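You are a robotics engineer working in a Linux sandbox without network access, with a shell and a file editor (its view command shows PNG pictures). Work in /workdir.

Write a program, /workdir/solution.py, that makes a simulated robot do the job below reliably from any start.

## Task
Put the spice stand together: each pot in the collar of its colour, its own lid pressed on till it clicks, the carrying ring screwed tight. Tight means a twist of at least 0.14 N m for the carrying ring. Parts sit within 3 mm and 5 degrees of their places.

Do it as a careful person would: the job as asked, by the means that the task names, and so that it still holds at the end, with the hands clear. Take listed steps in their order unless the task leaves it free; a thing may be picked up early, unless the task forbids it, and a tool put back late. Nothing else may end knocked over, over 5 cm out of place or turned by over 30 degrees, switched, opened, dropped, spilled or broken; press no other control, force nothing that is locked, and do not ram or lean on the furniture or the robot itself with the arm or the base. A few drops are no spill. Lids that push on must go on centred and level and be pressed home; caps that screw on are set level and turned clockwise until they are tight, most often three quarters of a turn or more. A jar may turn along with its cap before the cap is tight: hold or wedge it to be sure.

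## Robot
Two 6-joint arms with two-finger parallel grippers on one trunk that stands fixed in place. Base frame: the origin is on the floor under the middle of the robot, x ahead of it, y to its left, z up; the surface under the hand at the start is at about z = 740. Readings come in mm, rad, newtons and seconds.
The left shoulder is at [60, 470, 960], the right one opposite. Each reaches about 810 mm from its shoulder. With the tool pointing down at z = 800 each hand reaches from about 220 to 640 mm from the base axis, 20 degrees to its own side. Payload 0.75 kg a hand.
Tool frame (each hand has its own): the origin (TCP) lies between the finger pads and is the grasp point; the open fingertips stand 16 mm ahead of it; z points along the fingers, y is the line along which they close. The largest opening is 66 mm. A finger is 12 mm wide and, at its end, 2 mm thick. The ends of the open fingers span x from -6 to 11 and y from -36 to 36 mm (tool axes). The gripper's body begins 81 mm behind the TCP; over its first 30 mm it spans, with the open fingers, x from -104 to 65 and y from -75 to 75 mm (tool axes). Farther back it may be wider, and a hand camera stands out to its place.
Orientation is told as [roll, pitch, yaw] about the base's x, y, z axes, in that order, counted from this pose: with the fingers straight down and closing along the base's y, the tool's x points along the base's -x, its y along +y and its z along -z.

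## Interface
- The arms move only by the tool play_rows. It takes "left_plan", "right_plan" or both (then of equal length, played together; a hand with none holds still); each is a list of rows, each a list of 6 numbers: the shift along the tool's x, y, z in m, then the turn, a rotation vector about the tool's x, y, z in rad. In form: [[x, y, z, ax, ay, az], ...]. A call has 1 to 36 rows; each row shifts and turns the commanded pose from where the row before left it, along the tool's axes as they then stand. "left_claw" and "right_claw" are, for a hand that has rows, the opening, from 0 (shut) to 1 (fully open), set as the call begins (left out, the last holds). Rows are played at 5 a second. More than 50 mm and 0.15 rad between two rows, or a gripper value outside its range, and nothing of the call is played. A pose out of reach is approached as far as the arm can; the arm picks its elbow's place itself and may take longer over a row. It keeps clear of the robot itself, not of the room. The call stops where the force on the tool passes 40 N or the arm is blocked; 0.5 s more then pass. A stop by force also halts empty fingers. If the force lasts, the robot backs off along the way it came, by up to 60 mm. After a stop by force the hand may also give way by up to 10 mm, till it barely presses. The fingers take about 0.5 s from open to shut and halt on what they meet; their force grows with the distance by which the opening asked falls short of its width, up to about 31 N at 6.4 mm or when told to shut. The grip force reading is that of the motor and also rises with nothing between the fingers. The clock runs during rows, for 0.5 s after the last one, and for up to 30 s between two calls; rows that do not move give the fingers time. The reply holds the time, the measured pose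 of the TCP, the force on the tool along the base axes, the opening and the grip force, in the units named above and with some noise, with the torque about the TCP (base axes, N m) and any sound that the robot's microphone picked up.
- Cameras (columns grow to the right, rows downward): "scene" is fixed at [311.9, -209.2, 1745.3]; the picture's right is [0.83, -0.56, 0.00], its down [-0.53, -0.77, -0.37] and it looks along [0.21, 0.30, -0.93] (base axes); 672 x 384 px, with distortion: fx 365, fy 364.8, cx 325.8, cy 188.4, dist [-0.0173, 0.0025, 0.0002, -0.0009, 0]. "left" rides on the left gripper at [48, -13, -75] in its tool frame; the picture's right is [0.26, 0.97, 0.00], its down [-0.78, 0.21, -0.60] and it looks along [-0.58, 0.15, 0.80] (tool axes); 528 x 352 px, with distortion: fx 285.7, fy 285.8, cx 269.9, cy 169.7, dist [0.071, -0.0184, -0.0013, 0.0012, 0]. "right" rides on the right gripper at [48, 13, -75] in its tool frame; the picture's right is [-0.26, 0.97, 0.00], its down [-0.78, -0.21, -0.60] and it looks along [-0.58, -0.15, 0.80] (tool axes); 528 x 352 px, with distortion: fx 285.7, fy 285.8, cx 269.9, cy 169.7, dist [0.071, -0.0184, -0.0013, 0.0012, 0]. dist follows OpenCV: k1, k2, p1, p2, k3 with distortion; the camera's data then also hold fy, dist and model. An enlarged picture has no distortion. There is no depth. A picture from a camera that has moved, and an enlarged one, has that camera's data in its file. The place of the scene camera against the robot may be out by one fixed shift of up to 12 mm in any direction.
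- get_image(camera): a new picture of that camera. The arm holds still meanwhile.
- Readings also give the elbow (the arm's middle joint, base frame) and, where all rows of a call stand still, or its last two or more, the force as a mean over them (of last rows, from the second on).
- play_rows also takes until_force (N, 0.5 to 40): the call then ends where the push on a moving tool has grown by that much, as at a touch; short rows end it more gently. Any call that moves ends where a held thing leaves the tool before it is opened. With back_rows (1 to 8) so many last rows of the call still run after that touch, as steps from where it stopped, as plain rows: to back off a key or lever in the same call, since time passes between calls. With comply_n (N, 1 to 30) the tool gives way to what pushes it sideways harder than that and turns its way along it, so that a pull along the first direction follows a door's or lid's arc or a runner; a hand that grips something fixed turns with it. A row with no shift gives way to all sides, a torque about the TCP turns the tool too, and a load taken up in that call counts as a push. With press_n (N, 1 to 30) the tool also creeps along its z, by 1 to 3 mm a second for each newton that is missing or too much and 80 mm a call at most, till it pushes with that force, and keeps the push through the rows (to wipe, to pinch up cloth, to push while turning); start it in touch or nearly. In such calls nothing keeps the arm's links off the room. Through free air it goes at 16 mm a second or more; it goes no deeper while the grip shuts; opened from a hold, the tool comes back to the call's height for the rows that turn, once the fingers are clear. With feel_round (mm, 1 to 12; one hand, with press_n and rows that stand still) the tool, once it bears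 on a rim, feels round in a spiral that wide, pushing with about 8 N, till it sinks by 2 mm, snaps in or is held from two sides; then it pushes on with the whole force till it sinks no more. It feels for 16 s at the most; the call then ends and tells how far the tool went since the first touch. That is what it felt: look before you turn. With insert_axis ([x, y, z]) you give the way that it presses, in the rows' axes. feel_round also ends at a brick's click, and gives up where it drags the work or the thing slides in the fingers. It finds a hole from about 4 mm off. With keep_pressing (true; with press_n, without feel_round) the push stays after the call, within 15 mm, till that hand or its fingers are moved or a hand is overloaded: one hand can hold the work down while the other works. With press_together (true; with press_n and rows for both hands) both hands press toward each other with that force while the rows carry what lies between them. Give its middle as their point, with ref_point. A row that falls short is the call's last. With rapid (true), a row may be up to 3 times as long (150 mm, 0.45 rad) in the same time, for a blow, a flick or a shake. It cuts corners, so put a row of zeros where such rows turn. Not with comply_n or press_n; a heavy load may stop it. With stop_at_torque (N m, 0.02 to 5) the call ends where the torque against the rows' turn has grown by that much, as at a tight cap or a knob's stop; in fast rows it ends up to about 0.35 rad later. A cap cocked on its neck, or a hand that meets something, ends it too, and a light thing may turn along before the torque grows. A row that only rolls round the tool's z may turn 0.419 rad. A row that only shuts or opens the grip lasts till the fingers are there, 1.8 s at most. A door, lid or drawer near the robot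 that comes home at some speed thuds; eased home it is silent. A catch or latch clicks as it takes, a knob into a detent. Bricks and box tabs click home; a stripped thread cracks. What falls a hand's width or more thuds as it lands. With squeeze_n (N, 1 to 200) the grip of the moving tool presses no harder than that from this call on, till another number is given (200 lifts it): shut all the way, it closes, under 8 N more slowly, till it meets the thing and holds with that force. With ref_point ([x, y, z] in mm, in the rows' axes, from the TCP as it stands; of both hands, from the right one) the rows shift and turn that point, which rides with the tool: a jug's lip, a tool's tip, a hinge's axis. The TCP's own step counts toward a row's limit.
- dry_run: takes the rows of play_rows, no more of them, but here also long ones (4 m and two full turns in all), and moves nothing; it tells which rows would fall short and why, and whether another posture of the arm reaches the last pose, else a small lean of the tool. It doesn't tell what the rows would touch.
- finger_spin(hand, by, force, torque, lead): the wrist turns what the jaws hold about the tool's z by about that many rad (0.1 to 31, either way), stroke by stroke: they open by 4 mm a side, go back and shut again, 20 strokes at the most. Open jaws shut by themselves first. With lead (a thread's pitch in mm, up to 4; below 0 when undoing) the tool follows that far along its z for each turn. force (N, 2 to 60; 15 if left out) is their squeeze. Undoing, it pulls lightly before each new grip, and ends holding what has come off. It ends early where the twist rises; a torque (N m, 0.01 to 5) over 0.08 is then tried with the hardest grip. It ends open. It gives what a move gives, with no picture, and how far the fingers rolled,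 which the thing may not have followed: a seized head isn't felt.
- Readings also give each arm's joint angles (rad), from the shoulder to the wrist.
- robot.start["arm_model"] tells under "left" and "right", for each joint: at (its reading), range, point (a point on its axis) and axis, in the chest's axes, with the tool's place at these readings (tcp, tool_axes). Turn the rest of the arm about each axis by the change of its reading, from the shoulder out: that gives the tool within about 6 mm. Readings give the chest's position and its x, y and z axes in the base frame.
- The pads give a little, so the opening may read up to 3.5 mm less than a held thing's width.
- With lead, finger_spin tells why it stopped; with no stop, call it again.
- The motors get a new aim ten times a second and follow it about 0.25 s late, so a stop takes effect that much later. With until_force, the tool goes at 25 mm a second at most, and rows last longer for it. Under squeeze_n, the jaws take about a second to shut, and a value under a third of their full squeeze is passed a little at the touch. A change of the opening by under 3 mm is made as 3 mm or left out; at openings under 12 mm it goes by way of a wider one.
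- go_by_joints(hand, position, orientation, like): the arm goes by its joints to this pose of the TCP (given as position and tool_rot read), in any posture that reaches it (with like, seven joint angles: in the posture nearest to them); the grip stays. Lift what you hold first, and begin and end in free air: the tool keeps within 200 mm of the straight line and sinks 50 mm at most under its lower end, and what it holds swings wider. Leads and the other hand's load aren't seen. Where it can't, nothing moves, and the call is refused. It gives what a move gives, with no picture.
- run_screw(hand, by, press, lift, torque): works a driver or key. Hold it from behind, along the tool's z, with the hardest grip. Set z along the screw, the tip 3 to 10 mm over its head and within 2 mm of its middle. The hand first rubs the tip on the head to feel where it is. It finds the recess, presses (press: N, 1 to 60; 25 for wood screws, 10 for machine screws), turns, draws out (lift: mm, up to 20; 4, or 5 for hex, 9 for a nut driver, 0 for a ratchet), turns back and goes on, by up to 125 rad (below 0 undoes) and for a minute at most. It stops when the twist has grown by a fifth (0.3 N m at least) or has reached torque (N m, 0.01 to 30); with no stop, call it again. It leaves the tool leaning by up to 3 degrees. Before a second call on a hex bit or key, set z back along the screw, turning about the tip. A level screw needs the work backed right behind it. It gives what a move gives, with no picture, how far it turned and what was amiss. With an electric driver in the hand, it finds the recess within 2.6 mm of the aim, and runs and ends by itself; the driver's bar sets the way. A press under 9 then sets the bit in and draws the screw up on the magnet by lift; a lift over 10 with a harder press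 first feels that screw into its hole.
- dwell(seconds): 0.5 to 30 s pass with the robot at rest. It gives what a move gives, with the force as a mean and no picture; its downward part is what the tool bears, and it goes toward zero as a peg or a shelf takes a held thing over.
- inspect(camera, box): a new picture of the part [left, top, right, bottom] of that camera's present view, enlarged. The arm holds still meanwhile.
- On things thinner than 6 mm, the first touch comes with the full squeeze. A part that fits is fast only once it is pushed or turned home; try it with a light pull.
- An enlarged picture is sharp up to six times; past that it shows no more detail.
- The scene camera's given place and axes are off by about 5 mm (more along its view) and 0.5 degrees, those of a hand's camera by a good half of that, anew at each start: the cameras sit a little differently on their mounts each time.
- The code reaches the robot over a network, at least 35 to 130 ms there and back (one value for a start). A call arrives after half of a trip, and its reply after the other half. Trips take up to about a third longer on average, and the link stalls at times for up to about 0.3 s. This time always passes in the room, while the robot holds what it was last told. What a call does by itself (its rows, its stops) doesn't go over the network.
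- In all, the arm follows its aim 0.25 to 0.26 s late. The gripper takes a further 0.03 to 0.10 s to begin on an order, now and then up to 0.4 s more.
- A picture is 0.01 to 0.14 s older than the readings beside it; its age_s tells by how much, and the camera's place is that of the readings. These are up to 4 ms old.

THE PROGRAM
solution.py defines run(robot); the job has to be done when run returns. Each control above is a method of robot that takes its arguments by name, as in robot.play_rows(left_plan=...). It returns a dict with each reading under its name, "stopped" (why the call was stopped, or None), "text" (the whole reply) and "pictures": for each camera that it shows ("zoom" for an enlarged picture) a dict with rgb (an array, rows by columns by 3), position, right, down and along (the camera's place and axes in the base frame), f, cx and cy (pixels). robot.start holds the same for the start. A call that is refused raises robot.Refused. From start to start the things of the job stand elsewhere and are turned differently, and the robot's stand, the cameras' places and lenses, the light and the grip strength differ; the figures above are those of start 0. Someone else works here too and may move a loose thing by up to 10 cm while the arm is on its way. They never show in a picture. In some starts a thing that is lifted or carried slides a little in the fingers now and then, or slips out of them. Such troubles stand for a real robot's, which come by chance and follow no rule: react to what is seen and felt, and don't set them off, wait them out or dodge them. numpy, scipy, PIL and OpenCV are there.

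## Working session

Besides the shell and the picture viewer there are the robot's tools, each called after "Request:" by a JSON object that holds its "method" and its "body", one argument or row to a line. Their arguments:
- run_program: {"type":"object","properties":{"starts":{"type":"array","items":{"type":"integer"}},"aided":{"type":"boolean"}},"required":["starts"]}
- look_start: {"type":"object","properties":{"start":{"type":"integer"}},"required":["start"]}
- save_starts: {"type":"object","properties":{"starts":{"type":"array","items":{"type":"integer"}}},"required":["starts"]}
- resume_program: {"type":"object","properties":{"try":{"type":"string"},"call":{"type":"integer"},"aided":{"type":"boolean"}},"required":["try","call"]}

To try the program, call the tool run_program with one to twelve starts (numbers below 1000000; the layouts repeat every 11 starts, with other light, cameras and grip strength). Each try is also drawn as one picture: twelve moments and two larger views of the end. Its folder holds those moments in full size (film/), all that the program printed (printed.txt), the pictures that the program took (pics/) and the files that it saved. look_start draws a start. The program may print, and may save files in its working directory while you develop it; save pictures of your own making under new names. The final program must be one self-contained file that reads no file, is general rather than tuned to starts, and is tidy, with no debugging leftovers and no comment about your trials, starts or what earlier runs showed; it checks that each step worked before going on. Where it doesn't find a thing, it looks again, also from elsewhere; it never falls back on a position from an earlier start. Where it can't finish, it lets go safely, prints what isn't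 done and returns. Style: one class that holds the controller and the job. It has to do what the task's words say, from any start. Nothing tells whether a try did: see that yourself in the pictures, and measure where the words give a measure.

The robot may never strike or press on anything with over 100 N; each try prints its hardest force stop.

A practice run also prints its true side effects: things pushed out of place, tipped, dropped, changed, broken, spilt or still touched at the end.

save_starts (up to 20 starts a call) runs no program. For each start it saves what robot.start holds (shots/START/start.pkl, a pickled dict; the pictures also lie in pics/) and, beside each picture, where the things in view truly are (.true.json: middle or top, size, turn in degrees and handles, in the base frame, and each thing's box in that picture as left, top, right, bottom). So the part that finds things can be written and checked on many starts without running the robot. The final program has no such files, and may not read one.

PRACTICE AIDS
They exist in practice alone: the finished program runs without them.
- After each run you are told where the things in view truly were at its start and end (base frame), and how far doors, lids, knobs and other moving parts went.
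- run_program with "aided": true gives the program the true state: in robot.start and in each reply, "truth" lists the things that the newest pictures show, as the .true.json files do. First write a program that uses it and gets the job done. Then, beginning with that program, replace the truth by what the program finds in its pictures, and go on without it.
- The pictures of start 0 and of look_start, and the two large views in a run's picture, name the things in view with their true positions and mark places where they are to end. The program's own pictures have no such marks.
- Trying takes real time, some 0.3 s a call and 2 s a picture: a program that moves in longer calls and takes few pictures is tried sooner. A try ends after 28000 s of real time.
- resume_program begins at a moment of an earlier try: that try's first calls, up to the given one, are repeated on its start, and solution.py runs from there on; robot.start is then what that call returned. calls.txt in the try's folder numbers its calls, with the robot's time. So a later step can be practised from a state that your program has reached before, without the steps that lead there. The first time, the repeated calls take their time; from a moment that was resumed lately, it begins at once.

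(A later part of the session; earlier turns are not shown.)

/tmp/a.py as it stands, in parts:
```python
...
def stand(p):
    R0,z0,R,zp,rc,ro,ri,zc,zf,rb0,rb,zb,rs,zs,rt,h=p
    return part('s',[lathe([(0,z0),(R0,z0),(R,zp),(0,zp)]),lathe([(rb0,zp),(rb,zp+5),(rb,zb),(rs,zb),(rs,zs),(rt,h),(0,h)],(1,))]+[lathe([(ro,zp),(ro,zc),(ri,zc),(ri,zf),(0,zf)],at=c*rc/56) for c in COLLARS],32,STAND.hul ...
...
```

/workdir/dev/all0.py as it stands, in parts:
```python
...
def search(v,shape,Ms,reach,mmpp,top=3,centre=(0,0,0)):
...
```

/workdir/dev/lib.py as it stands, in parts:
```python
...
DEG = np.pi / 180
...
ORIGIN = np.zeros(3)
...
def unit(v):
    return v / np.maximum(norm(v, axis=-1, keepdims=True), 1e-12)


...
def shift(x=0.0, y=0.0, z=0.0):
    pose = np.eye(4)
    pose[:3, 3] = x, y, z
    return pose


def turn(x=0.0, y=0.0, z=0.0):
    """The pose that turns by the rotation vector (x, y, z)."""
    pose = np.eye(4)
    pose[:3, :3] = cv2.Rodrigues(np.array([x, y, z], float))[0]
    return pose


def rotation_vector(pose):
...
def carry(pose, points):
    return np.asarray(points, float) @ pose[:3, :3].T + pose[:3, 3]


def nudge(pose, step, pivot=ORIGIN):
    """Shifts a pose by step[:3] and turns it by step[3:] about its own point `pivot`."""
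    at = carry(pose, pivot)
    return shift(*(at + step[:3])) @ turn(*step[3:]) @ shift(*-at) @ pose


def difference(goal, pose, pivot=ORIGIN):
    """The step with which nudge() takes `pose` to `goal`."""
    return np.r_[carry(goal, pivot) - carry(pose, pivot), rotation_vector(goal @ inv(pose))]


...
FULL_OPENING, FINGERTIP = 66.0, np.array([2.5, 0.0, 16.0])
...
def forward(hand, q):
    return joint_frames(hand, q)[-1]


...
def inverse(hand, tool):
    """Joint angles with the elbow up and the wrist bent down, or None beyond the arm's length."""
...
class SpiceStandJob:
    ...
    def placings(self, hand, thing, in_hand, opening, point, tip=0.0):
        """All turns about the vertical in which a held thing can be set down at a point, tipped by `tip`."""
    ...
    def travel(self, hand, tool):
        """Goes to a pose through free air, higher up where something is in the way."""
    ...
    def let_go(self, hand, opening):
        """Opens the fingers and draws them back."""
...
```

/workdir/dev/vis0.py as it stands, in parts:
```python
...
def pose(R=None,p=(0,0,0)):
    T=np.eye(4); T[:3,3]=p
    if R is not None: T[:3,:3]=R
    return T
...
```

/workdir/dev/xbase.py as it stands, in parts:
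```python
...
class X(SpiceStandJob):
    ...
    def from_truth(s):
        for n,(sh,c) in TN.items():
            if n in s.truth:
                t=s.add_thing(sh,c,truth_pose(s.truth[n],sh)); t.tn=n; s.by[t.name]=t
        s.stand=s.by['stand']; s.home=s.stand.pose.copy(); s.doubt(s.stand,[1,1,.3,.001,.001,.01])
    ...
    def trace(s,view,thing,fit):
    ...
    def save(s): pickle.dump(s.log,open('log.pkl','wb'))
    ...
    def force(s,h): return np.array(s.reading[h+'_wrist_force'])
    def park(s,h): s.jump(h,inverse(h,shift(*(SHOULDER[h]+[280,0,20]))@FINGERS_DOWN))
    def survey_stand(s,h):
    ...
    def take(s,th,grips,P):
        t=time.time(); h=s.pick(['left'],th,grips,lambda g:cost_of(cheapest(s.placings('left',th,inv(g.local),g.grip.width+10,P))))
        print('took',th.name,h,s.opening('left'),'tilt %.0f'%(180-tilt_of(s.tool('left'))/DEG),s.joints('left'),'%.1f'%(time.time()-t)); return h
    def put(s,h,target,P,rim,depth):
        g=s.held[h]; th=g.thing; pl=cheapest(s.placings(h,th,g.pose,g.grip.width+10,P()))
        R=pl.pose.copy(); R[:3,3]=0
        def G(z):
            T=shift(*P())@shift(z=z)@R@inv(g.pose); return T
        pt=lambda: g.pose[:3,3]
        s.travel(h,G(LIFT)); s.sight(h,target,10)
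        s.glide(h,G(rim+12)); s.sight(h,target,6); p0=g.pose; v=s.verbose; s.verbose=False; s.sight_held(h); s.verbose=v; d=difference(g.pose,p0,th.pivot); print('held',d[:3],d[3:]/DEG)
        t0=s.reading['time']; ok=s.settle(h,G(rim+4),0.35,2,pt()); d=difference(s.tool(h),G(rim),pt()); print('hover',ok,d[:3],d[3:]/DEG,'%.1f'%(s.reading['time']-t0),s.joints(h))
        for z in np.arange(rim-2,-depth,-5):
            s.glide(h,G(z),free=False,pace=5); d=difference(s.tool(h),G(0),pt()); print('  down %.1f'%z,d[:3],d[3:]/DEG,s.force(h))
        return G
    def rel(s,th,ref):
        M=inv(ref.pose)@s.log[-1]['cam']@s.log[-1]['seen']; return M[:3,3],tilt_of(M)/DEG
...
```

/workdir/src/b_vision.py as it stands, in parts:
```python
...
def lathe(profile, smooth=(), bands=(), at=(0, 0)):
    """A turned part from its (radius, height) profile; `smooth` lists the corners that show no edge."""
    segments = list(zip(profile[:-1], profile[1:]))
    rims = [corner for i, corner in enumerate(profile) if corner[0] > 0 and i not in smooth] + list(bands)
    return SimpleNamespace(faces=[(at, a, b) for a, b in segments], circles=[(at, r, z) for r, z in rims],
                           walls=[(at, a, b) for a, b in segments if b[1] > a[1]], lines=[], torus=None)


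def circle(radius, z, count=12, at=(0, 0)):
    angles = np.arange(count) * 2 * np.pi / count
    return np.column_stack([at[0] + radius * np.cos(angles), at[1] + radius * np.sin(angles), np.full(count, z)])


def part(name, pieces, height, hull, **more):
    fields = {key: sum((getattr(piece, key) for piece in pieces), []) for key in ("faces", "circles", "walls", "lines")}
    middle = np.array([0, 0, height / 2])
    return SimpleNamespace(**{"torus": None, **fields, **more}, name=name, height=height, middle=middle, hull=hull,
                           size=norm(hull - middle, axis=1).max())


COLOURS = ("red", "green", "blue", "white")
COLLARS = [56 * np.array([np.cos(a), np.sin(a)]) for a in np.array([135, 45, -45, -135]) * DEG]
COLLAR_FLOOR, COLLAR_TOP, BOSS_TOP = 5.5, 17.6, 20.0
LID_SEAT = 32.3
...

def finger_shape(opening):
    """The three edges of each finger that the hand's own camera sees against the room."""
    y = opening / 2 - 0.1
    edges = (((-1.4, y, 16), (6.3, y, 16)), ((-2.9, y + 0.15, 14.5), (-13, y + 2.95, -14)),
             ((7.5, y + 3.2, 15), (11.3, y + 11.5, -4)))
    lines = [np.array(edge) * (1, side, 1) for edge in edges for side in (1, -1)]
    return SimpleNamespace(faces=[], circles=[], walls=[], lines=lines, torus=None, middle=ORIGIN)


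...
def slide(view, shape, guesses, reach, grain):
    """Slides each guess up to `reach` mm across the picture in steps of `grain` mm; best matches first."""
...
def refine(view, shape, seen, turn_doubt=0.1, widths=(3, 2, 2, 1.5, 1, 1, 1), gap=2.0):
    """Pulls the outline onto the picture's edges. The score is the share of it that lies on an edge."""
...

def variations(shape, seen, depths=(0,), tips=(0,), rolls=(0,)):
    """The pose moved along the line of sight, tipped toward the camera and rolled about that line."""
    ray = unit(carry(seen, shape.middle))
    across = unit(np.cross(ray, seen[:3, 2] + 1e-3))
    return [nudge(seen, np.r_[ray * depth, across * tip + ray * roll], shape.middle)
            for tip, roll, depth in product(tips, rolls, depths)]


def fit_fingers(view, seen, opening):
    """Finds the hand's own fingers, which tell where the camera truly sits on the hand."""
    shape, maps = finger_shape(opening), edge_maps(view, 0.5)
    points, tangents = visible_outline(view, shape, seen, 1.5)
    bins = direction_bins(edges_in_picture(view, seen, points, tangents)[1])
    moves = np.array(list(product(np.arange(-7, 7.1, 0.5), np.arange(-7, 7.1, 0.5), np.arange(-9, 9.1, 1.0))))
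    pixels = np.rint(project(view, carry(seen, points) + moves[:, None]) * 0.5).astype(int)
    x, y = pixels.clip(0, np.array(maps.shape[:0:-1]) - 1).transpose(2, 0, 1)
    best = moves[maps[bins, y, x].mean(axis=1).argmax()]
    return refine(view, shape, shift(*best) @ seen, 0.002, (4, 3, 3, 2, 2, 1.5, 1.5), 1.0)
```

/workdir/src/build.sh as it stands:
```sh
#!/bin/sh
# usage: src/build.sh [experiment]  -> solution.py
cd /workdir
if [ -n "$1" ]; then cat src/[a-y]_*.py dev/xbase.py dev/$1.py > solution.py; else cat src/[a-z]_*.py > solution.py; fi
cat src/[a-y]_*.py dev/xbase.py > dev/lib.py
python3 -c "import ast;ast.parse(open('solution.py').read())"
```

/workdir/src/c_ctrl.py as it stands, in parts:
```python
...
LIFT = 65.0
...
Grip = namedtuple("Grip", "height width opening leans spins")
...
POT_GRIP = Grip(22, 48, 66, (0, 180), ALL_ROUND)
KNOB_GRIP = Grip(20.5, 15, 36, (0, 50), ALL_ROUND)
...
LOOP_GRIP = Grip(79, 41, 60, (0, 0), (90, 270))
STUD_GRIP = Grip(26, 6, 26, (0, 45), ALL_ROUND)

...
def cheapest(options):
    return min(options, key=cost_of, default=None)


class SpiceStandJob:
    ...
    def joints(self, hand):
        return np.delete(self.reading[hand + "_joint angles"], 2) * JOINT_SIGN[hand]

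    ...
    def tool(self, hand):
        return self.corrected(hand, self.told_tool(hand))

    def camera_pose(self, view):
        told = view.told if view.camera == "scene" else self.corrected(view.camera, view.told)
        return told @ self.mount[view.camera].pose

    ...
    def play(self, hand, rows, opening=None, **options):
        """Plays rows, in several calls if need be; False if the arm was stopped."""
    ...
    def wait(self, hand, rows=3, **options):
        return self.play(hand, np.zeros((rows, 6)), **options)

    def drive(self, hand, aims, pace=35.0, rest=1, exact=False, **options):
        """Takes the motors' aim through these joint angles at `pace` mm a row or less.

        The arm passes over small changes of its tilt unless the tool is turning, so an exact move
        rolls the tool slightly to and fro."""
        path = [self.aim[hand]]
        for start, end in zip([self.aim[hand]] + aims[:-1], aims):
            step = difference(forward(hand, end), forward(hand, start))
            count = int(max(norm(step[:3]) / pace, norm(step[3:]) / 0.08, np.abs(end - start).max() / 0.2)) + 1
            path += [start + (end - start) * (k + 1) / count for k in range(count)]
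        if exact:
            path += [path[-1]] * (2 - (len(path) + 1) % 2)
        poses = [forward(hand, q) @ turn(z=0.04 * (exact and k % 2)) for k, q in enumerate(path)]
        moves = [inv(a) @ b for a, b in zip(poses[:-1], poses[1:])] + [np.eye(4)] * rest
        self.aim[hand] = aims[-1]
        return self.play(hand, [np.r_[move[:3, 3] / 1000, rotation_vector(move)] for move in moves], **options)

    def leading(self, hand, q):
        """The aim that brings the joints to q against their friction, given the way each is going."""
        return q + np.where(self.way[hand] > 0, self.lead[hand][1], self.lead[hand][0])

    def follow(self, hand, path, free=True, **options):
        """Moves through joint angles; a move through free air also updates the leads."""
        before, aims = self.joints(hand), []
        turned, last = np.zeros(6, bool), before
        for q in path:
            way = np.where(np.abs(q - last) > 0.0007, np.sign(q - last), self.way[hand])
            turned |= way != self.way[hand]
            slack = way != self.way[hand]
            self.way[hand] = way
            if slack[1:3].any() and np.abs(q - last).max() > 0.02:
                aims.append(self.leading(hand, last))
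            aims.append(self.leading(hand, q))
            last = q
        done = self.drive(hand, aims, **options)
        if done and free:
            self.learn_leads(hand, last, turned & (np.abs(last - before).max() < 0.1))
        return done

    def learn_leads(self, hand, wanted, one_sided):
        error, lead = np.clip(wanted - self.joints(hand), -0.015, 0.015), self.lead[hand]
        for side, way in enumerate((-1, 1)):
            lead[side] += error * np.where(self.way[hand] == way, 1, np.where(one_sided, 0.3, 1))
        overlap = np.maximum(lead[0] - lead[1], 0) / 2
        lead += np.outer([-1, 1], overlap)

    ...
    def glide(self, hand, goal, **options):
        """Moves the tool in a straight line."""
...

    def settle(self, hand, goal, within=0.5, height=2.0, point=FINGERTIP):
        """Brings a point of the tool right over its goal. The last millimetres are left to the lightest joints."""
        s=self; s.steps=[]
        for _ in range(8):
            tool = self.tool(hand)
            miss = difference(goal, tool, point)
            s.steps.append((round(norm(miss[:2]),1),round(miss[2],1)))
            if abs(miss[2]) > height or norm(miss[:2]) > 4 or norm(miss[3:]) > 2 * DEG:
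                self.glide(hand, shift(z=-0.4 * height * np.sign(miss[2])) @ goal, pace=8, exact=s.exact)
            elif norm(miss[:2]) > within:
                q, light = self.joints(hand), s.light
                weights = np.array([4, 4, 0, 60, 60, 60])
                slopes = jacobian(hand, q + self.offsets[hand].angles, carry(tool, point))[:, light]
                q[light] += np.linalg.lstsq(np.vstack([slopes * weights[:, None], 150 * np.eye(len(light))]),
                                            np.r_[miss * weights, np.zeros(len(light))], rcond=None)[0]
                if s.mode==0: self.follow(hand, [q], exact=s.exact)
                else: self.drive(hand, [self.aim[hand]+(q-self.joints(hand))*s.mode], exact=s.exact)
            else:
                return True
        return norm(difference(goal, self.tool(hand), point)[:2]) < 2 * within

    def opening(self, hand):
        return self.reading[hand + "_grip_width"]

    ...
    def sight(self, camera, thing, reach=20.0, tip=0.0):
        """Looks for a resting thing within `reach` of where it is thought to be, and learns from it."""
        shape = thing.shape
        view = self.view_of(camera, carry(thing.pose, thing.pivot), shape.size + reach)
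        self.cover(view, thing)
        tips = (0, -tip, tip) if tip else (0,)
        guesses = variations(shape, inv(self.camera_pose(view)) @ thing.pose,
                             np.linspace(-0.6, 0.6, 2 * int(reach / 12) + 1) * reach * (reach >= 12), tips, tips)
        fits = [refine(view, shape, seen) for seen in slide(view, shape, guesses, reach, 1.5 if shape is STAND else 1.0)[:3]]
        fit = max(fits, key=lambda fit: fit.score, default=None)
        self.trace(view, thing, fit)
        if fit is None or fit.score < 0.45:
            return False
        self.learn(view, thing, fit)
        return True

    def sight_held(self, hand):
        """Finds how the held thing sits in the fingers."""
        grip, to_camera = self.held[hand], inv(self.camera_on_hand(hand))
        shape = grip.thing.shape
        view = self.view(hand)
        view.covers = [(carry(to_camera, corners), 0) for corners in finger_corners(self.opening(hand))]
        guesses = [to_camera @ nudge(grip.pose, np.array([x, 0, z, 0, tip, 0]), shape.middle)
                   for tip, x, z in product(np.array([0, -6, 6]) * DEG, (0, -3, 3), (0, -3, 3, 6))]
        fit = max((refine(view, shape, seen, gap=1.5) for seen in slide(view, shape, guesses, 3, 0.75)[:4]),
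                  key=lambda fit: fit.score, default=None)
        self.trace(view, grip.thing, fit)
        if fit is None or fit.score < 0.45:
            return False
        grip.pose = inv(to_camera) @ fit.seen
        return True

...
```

View /tmp/m.png

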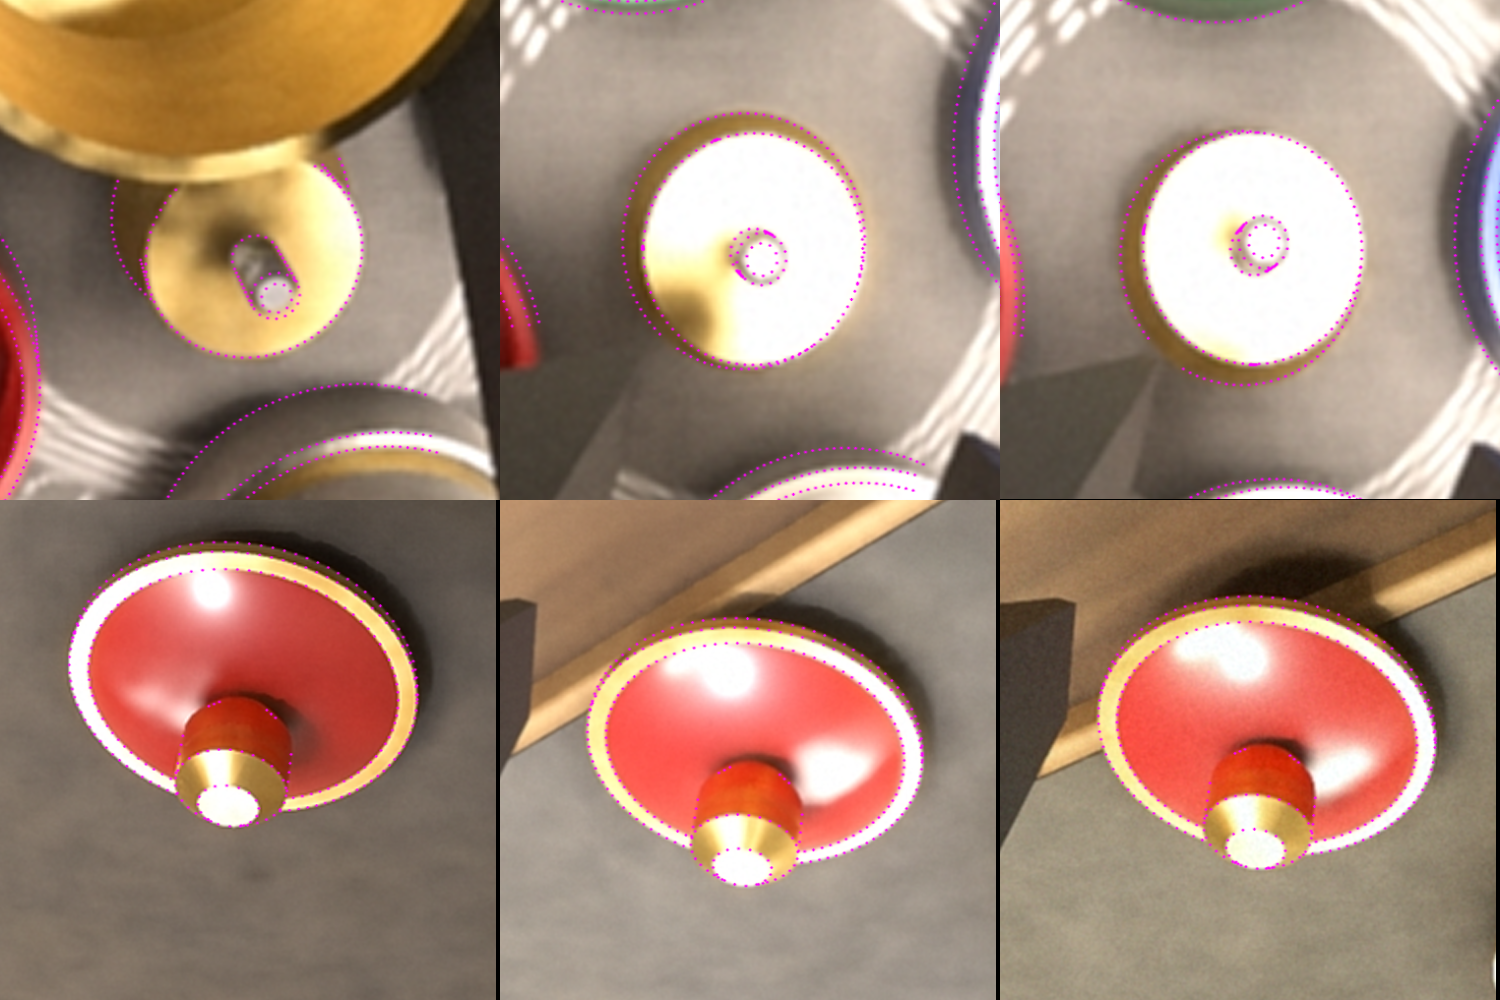

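```bash
cd /workdir
python3 - <<'E'
p='/workdir/src/b_vision.py'; s=open(p).read()
a=s.index('COLLAR_FLOOR, COLLAR_TOP'); b=s.index('def finger_shape')
s=s[:a]+'''COLLAR_FLOOR, COLLAR_TOP, BOSS_TOP, LID_SEAT = 8.0, 19.8, 22.0, 32.0
POT = part("pot", [lathe([(0, 0), (24, 0), (24, 37.8), (22, 37.8), (22, 3), (0, 3)], (4,),
                         [(24.05, 14.6), (24.05, 32.8)])],
           38, np.vstack([circle(24, 0), circle(24, 38)]), paint=circle(24.2, 25, 36))
LID = part("lid", [lathe([(0, 0), (19, 0), (21.5, 6), (24.5, 6), (24.5, 7.9), (21.85, 7.9), (4.5, 13), (7.4, 17.2),
                          (7.4, 25.7), (4, 29), (0, 29)], (2, 6, 7))],
           29, np.vstack([circle(19, 0), circle(24.5, 7), circle(4.5, 29, 6)]), paint=circle(16, 11, 36))
RING = part("ring", [lathe([(0, 0.01), (4, 0), (13, 0), (13, 4), (8, 10), (5, 18), (4.5, 52), (7.5, 57), (3, 62)],
                           (5, 6, 8))],
            99, np.vstack([circle(13, 0), circle(13, 4), carry(shift(z=79) @ turn(x=90 * DEG), circle(19.5, 4)),
                           carry(shift(z=79) @ turn(x=90 * DEG), circle(19.5, -4))]), torus=(79, 16.5, 4))
STAND = part("stand", [lathe([(0, 2.2), (90.6, 2.2), (91, 7.9), (0, 7.9)]),
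                       lathe([(15.7, 7.9), (13.1, 13), (13.1, 21.8), (2.8, 21.8), (2.8, 32), (0, 32)], (1,))]
             + [lathe([(27.6, 7.9), (27.6, COLLAR_TOP), (25.55, COLLAR_TOP), (25.55, 7.95), (0, 7.95)], at=at)
                for at in COLLARS],
             32, np.vstack([circle(91, 0, 24), circle(84, COLLAR_TOP, 24), [(0, 0, 32)]]))


'''+s[b:]
a=s.index('def variations('); b=s.index('def fit_fingers')
s=s[:a]+'''def search(view, shape, guesses, reach, depth, grain=1.0):
    """Fits from each guess, tried `reach` mm across and `depth` mm along the line of sight; best first."""
    fits = []
    for seen in guesses:
        ray = unit(carry(seen, shape.middle))
        stride = max(2.0, grain * norm(carry(seen, shape.middle)) / shape.size)
        steps = np.arange(-round(depth / stride), round(depth / stride) + 1) * stride
        slid = slide(view, shape, [shift(*ray * step) @ seen for step in steps], reach, grain)
        fits += [refine(view, shape, seen, gap=shape.size / 20) for seen in slid[:2]]
    return sorted(fits, key=lambda fit: -fit.score)


def tipped(shape, seen, angle):
    """The pose, and the pose tipped by an angle in eight directions across its own axis."""
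    axes = carry(seen, circle(angle, 0, 8)) - seen[:3, 3] if angle else []
    return [seen] + [nudge(seen, np.r_[ORIGIN, axis], shape.middle) for axis in axes]


'''+s[b:]
open(p,'w').write(s)
p='/workdir/src/c_ctrl.py'; s=open(p).read()
a=s.index('    def drive('); b=s.index('    def leading(')
s=s[:a]+'''    def drive(self, hand, aims, pace=35.0, rest=1, **options):
        """Takes the motors' aim through these joint angles at `pace` mm a row or less."""
        path = [self.aim[hand]]
        for start, end in zip([self.aim[hand]] + aims[:-1], aims):
            step = difference(forward(hand, end), forward(hand, start))
            count = int(max(norm(step[:3]) / pace, norm(step[3:]) / 0.11, np.abs(end - start).max() / 0.2)) + 1
            path += [start + (end - start) * (k + 1) / count for k in range(count)]
        poses = [forward(hand, q) for q in path]
        moves = [inv(a) @ b for a, b in zip(poses[:-1], poses[1:])] + [np.eye(4)] * rest
        self.aim[hand] = aims[-1]
        return self.play(hand, [np.r_[move[:3, 3] / 1000, rotation_vector(move)] for move in moves], **options)

'''+s[b:]
a=s.index('    def settle('); b=s.index('    def opening(')
s=s[:a]+'''    def edge_over(self, hand, step, rows=1, **options):
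        """Shifts the motors' aim by a small step in base axes, whatever the tool rests on."""
        aim = forward(hand, self.aim[hand])
        moved = inverse(hand, shift(*step) @ aim)
        return moved is not None and self.drive(hand, [moved], max(norm(step) / rows, 0.1) + 0.01, **options)

    def settle(self, hand, goal, within=0.7, height=2.5, point=FINGERTIP):
        """Brings a point of the tool right over its goal."""
        for _ in range(7):
            miss = difference(goal, self.tool(hand), point)
            if abs(miss[2]) > height or norm(miss[:2]) > 3 or norm(miss[3:]) > 2 * DEG:
                self.glide(hand, shift(z=-0.3 * height * np.sign(miss[2])) @ goal, pace=8)
            elif norm(miss[:2]) > within:
                self.edge_over(hand, np.r_[miss[:2], 0])
            else:
                return True
        return False

'''+s[b:]
s=s.replace("np.abs(q - last) > 0.0007","np.abs(q - last) > 0.002").replace("np.clip(wanted - self.joints(hand), -0.015, 0.015)","0.6 * np.clip(wanted - self.joints(hand), -0.02, 0.02)")
a=s.index('        tips = (0, -tip'); b=s.index('        self.trace(view, thing, fit)')
s=s[:a]+'''        guesses = tipped(shape, inv(self.camera_pose(view)) @ thing.pose, tip)
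        fit = next(iter(search(view, shape, guesses, reach, 0.6 * reach, 1.5 if shape is STAND else 1.0)), None)
'''+s[b:]
a=s.index('        guesses = [to_camera @ nudge'); b=s.index('        self.trace(view, grip.thing')
s=s[:a]+'''        pinch = carry(inv(grip.pose), FINGERTIP)
        guesses = [to_camera @ nudge(grip.pose, np.array([0, 0, 0, 0, tip * DEG, 0]), pinch) for tip in (0, -6, 6, -14, 14)]
        fit = next(iter(search(view, shape, guesses, 8, 6, 0.75)), None)
'''+s[b:]
s=s.replace("STUD_GRIP = Grip(26,","STUD_GRIP = Grip(28,")
open(p,'w').write(s)
p='/workdir/dev/xbase.py'; s=open(p).read()
a=s.index('    def put('); b=s.index('    def rel(')
s=s[:a]+'''    def hover(s,h,target,P,rim,off=(0,0,0)):
        g=s.held[h]; th=g.thing; pl=cheapest(s.placings(h,th,g.pose,g.grip.width+10,P()))
        R=pl.pose.copy(); R[:3,3]=0
        G=lambda z: shift(*P())@shift(z=z)@R@inv(g.pose)
        s.travel(h,G(LIFT)); s.sight(h,target,10)
        s.glide(h,G(rim+14)); s.sight(h,target,6); p0=g.pose; v=s.verbose; s.verbose=False; s.sight_held(h); s.verbose=v; d=difference(g.pose,p0,th.pivot); print('held',d[:3],d[3:]/DEG)
        s.G=G; t0=s.reading['time']; ok=s.settle(h,shift(*off)@G(rim+4),0.6,2.5,g.pose[:3,3]); s.say('hover %s %.1f'%(ok,s.reading['time']-t0))
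        return G
    def say(s,t,h='left'):
        d=difference(s.tool(h),s.G(0),s.held[h].pose[:3,3]); print('  ',t,d[:3],d[3:]/DEG,s.force(h),np.array(s.reading[h+'_moment'])*100,s.opening(h))
'''+s[b:]
open(p,'w').write(s)
E
cat > dev/x2.py <<'E'
def run(robot):
    s=X(robot); s.from_truth(); h='left'; s.verbose=False
    try:
      s.park('right'); s.survey_stand(h)
      for col in ('red','white'):
        th=s.by[col+' pot']; k=COLOURS.index(col); P=lambda: carry(s.stand.pose,[*COLLARS[k],COLLAR_FLOOR])
        if not s.take(th,[POT_GRIP],P()): continue
        off=np.array([2.8,0,0]); G=s.hover(h,s.stand,P,12,off)
        s.glide(h,shift(*off)@G(7),free=False,pace=4); s.say('down')
        for i in range(8):
            d=difference(G(0),s.tool(h),s.held[h].pose[:3,3])
            if d[2]>-9.5: break
            s.edge_over(h,np.r_[d[:2],-1]); s.say('edge')
        s.glide(h,G(-4),free=False,pace=5); s.say('home')
        s.let_go(h,58); s.sight(h,s.stand,6); s.sight(h,th,6); print('placed',s.rel(th,s.stand),s.reading['time'])
      for col,pc in (('red','red'),('blue','white')):
        th=s.by[col+' lid']; pot=s.by[pc+' pot']; P=lambda: carry(pot.pose,[0,0,LID_SEAT])
        if not s.take(th,[KNOB_GRIP],P()): continue
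        G=s.hover(h,pot,P,6)
        s.glide(h,G(-3),free=False,pace=4); s.say('down')
        ax=[float(x) for x in -s.tool(h)[2,:3]]
        if col=='red':
          for f in (5,10,15,20,25,30):
            s.wait(h,10,press_n=f,insert_axis=ax); s.say('press %d'%f)
            if 'click' in s.sounds: break
        else:
          for i in range(8):
            a=s.aim[h]+[0,.012,.006,0,0,0]; s.drive(h,[a],pace=3); s.say('push %d'%i)
            if 'click' in s.sounds: break
        s.sounds=''; s.wait(h,3); s.say('after'); s.aim[h]=s.joints(h)
        s.let_go(h,36); s.sight(h,s.stand,6); s.sight(h,th,6); print('placed',s.rel(th,pot),s.reading['time'])
    finally: s.save()
E
src/build.sh x2
```

```text
(no output)
```

Request:
{"method": "run_program", "body": {
  "starts": [10],
  "aided": true
}}

```text
start 10: the program ran to its end; ended at 197 s after 170 calls; force stops 1, the hardest at 40 N; side effects: none; picture: runs/018_start10/film.png
truly, at the start (base frame, mm): round spice stand middle [539.0, 115.0, 766.0], turned -94.0 degrees; red spice pot middle [685.0, 129.0, 769.0], turned -101.0 degrees; green spice pot middle [639.0, 295.0, 769.0], turned 63.0 degrees; blue spice pot middle [594.0, -108.0, 769.0], turned -92.0 degrees; white spice pot middle [540.0, 461.0, 769.0], turned 80.0 degrees; red pot lid middle [422.0, 401.0, 764.0], turned 105.0 degrees; green pot lid middle [486.0, -50.0, 764.0], turned -23.0 degrees; blue pot lid middle [472.0, 294.0, 764.0], turned -25.0 degrees; white pot lid middle [443.0, -219.0, 764.0], turned -134.0 degrees; carrying ring middle [654.0, -149.0, 759.0], turned -24.0 degrees; grey felt board middle [549.0, 139.0, 750.0], turned -92.0 degrees
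truly, at the end (base frame, mm): round spice stand middle [546.0, 110.0, 766.0], turned -97.0 degrees; red spice pot middle [589.0, 145.0, 777.0], turned -133.0 degrees; green spice pot middle [639.0, 295.0, 769.0], turned 63.0 degrees; blue spice pot middle [594.0, -109.0, 769.0], turned -92.0 degrees; white spice pot middle [510.0, 154.0, 777.0], turned 42.0 degrees; red pot lid middle [589.0, 145.0, 805.0], turned 102.0 degrees; green pot lid middle [486.0, -50.0, 764.0], turned -23.0 degrees; blue pot lid middle [510.0, 154.0, 804.0], turned -44.0 degrees; white pot lid middle [444.0, -219.0, 764.0], turned -134.0 degrees; carrying ring middle [654.0, -149.0, 759.0], turned -24.0 degrees; grey felt board middle [549.0, 138.0, 750.0], turned -92.0 degrees; leaflet middle [837.0, 158.0, 873.0], turned -93.0 degrees
6
   press 5 [ 1.3 -1.   1.3] [-0.4 -0.6 -0.1] [-2.9  1.8  7.4] [ -4. -11.   4.] 13.6
   press 10 [ 1.9 -1.1  1.1] [-0.5 -0.7 -0.1] [-1.   1.9 12.2] [15. 23. -7.] 13.6
   !! play_rows 127.0 None ['heard: snap']
   press 15 [ 2.6 -1.4  0.3] [-0.7 -1.  -0. ] [-0.2  2.8 16.6] [11. 27. -9.] 13.6
   press 20 [ 4.4 -3.6 -2.2] [-1.4 -1.6  0.2] [-2.9  2.2 20.2] [ 4. 30. -5.] 13.6
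   press 25 [ 8.6 -6.  -2.7] [-2.  -2.8  0.1] [-5.2  5.3 27.8] [  9.  39. -11.] 13.6
   press 30 [11.8 -8.4 -3.2] [-2.5 -3.6  0. ] [-15.2   8.8  32.6] [ 10.  46. -13.] 13.6
   after [12.1 -8.5 -3.2] [-2.6 -3.6  0.2] [-15.5   9.9  33.7] [ 12.  46. -17.] 13.6
placed (array([ 0.1,  6.2, 30.7]), np.float64(0.922002554558593)) 140.8
took blue lid left 13.9 tilt 5 [-0.4  0.4  1.7 -0.1  1.  -2.2] 14.6
held [-0.1 -0.   0.2] [ 0.  -0.1 -0.1]
   hover False 7.9 [-0.2 -0.1 12.3] [-0.2  0.   0.2] [ 0.7  0.5 -3.5] [ 5. -8. -3.] 13.9
   down [0.5 1.6 0.2] [-0.2 -0.1  0.2] [-4.6  2.3  7. ] [13. 28. -2.] 13.9
   push 0 [ 1.1  1.4 -0.1] [-0.2 -0.3  0.3] [ 0.2  1.  16.5] [ 3. 13. -7.] 13.9
   push 1 [ 1.1  1.4 -0.1] [-0.2 -0.3  0.3] [-0.9  0.2 19.3] [-11. -10.  -2.] 13.9
   push 2 [ 1.2  1.3 -1.1] [-0.2 -0.4  0.3] [ 0.3 -0.3 20.2] [-6. -5. -2.] 13.9
   push 3 [ 0.9  1.8 -3.4] [-0.2 -0.3  0.3] [ 4.1 -1.9 21.3] [-4.  6. -1.] 13.9
   push 4 [ 0.4  2.1 -5.2] [-0.1 -0.1  0.4] [-2.3  1.1 26.2] [-21. -21.   0.] 13.9
   push 5 [ 0.3  2.2 -5.3] [-0.1 -0.1  0.4] [-1.8  1.5 31.6] [-29. -29.   0.] 13.9
   !! play_rows 188.9 stopped in row 4 (left hand): the force on the tool passed its limit at 40 N (the readings are from after the stop); the commanded pose is now the measured one ['stops so far: 1, the hardest at 40 N', 'stopped in row 4 (left hand): the force on the tool passed its limit at 40 N (the readings are from after the stop); the commanded pose is now the measured one']
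   push 6 [ 0.2  2.1 -5.3] [-0.2 -0.1  0.6] [-1.2  1.5  3.5] [2. 3. 1.] 13.9
   !! play_rows 190.2 None ['stops so far: 1, the hardest at 40 N']
   push 7 [ 0.2  2.1 -5.2] [-0.2 -0.1  0.6] [ 2.9 -1.8  6.5] [13. 12.  0.] 13.9
   !! play_rows 191.4 None ['stops so far: 1, the hardest at 40 N']
   after [ 0.2  2.2 -5.2] [-0.2 -0.1  0.6] [ 2.1 -2.4  6.2] [ 9. 12. -1.] 13.9
   !! play_rows 193.9 None ['stops so far: 1, the hardest at 40 N']
   !! play_rows 195.5 None ['stops so far: 1, the hardest at 40 N']
   !! play_rows 196.4 None ['stops so far: 1, the hardest at 40 N']
placed (array([ 0.5,  1.9, 31.1]), np.float64(0.7187581921812625)) 196.4
```

```bash
cd /workdir; head -c 2200 runs/018_start10/printed.txt | cut -c1-200
```

```text
offsets [-0.3 -0.2  0.2  0.5 -1.4 -0.2] base [-2.9  1.3 -1.3] mount [3.5 0.7 4.6]
took red pot left 46.8 tilt 39 [-0.4  1.   0.8 -0.3  0.7 -2.7] 10.6
held [ 0.1  0.2 -0. ] [-3.5  0.   1.6]
   hover False 7.5 [ 3.5  0.2 15.3] [ 0.1  0.3 -0.4] [ 2.9 -1.2  0.5] [ 3.  1. -8.] 46.8
   down [ 4.7 -0.3 12.6] [-0.4 -0.3  0.1] [2.7 1.4 5.1] [ 9.  9. -9.] 46.8
   edge [ 4.9 -0.5 12.5] [-0.6 -0.9  0.3] [ 9.9 -2.8  7.1] [  7. -18. -13.] 46.8
   edge [-4.1  2.4  3.6] [-0.2  0.1  0.7] [ 8.6 -2.6 -0.6] [ -5.   6. -10.] 46.8
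   home [ 0.  -0.9  1.7] [-0.1 -0.3 -0.1] [-11.4   6.7   5.9] [ 7.  0. 12.] 46.8
placed (array([-38.6,  39.4,   7.8]), np.float64(0.5951671588718495)) 49.4
took white pot left 46.8 tilt 5 [ 0.   0.6  1.4 -0.1  1.1 -1.6] 12.1
held [ 0. -0.  0.] [0.1 0.1 0.1]
   hover True 1.7 [ 2.6 -0.4 17.2] [ 0.   0.  -0.1] [-8.6  6.2 -0.1] [ 7.  5. -1.] 46.8
   down [ 1.9 -0.2  8.7] [-0.2  0.1  0. ] [-0.2 -1.5  5.6] [ 7. 15. -8.] 46.8
   home [ 0.9 -0.  -0.4] [-0.4 -0.3  0.1] [ 4.9 -1.2  8.7] [10. 39. -3.] 46.8
placed (array([-39.9, -39.4,   8. ]), np.float64(0.12297172718712769)) 84.5
took red lid left 13.6 tilt 15 [-0.   0.2  2.1 -0.4  0.8 -1.6] 13.1
   no fit
   no fit
held [ 0.1  0.  -0.2] [-0.1  0.3  0.1]
   hover True 5.8 [ 0.1 -0.3  9.8] [-0.1 -0.3  0.1] [15.2 -8.6 -3.3] [ 8. 11. -3.] 13.6
   down [-0.3 -0.3  1.9] [-0.1 -0.2 -0. ] [-7.1  5.1  3.2] [0. 1. 2.] 13.6
   press 5 [ 1.3 -1.   1.3] [-0.4 -0.6 -0.1] [-2.9  1.8  7.4] [ -4. -11.   4.] 13.6
   press 10 [ 1.9 -1.1  1.1] [-0.5 -0.7 -0.1] [-1.   1.9 12.2] [15. 23. -7.] 13.6
   !! play_rows 127.0 None ['heard: snap']
   press 15 [ 2.6 -1.4  0.3] [-0.7 -1.  -0. ] [-0.2  2.8 16.6] [11. 27. -9.] 13.6
   press 20 [ 4.4 -3.6 -2.2] [-1.4 -1.6  0.2] [-2.9  2.2 20.2] [ 4. 30. -5.] 13.6
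   press 25 [ 8.6 -6.  -2.7] [-2.  -2.8  0.1] [-5.2  5.3 27.8] [  9.  39. -11.] 13.6
   press 30 [11.8 -8.4 -3.2] [-2.5 -3.6  0. ] [-15.2   8.8  32.6] [ 10.  46. -13.] 13.6
   after [12.1 -8.5 -3.2] [-2.6 -3.6  0.2] [-15.5   9.9  33.7] [ 12.  46. -17.] 13.6
placed (array([ 0.1,  6.2, 30.7]), np.float64(0.922002554558593)) 140.8
took blue lid left 13.9 tilt 5 [-0.4  0.4  1.7 -0.1  1.  -2.2] 14.6
held [-0.1 -0.   0.2] [ 0.  -0.1 -0.1]
   hove
```

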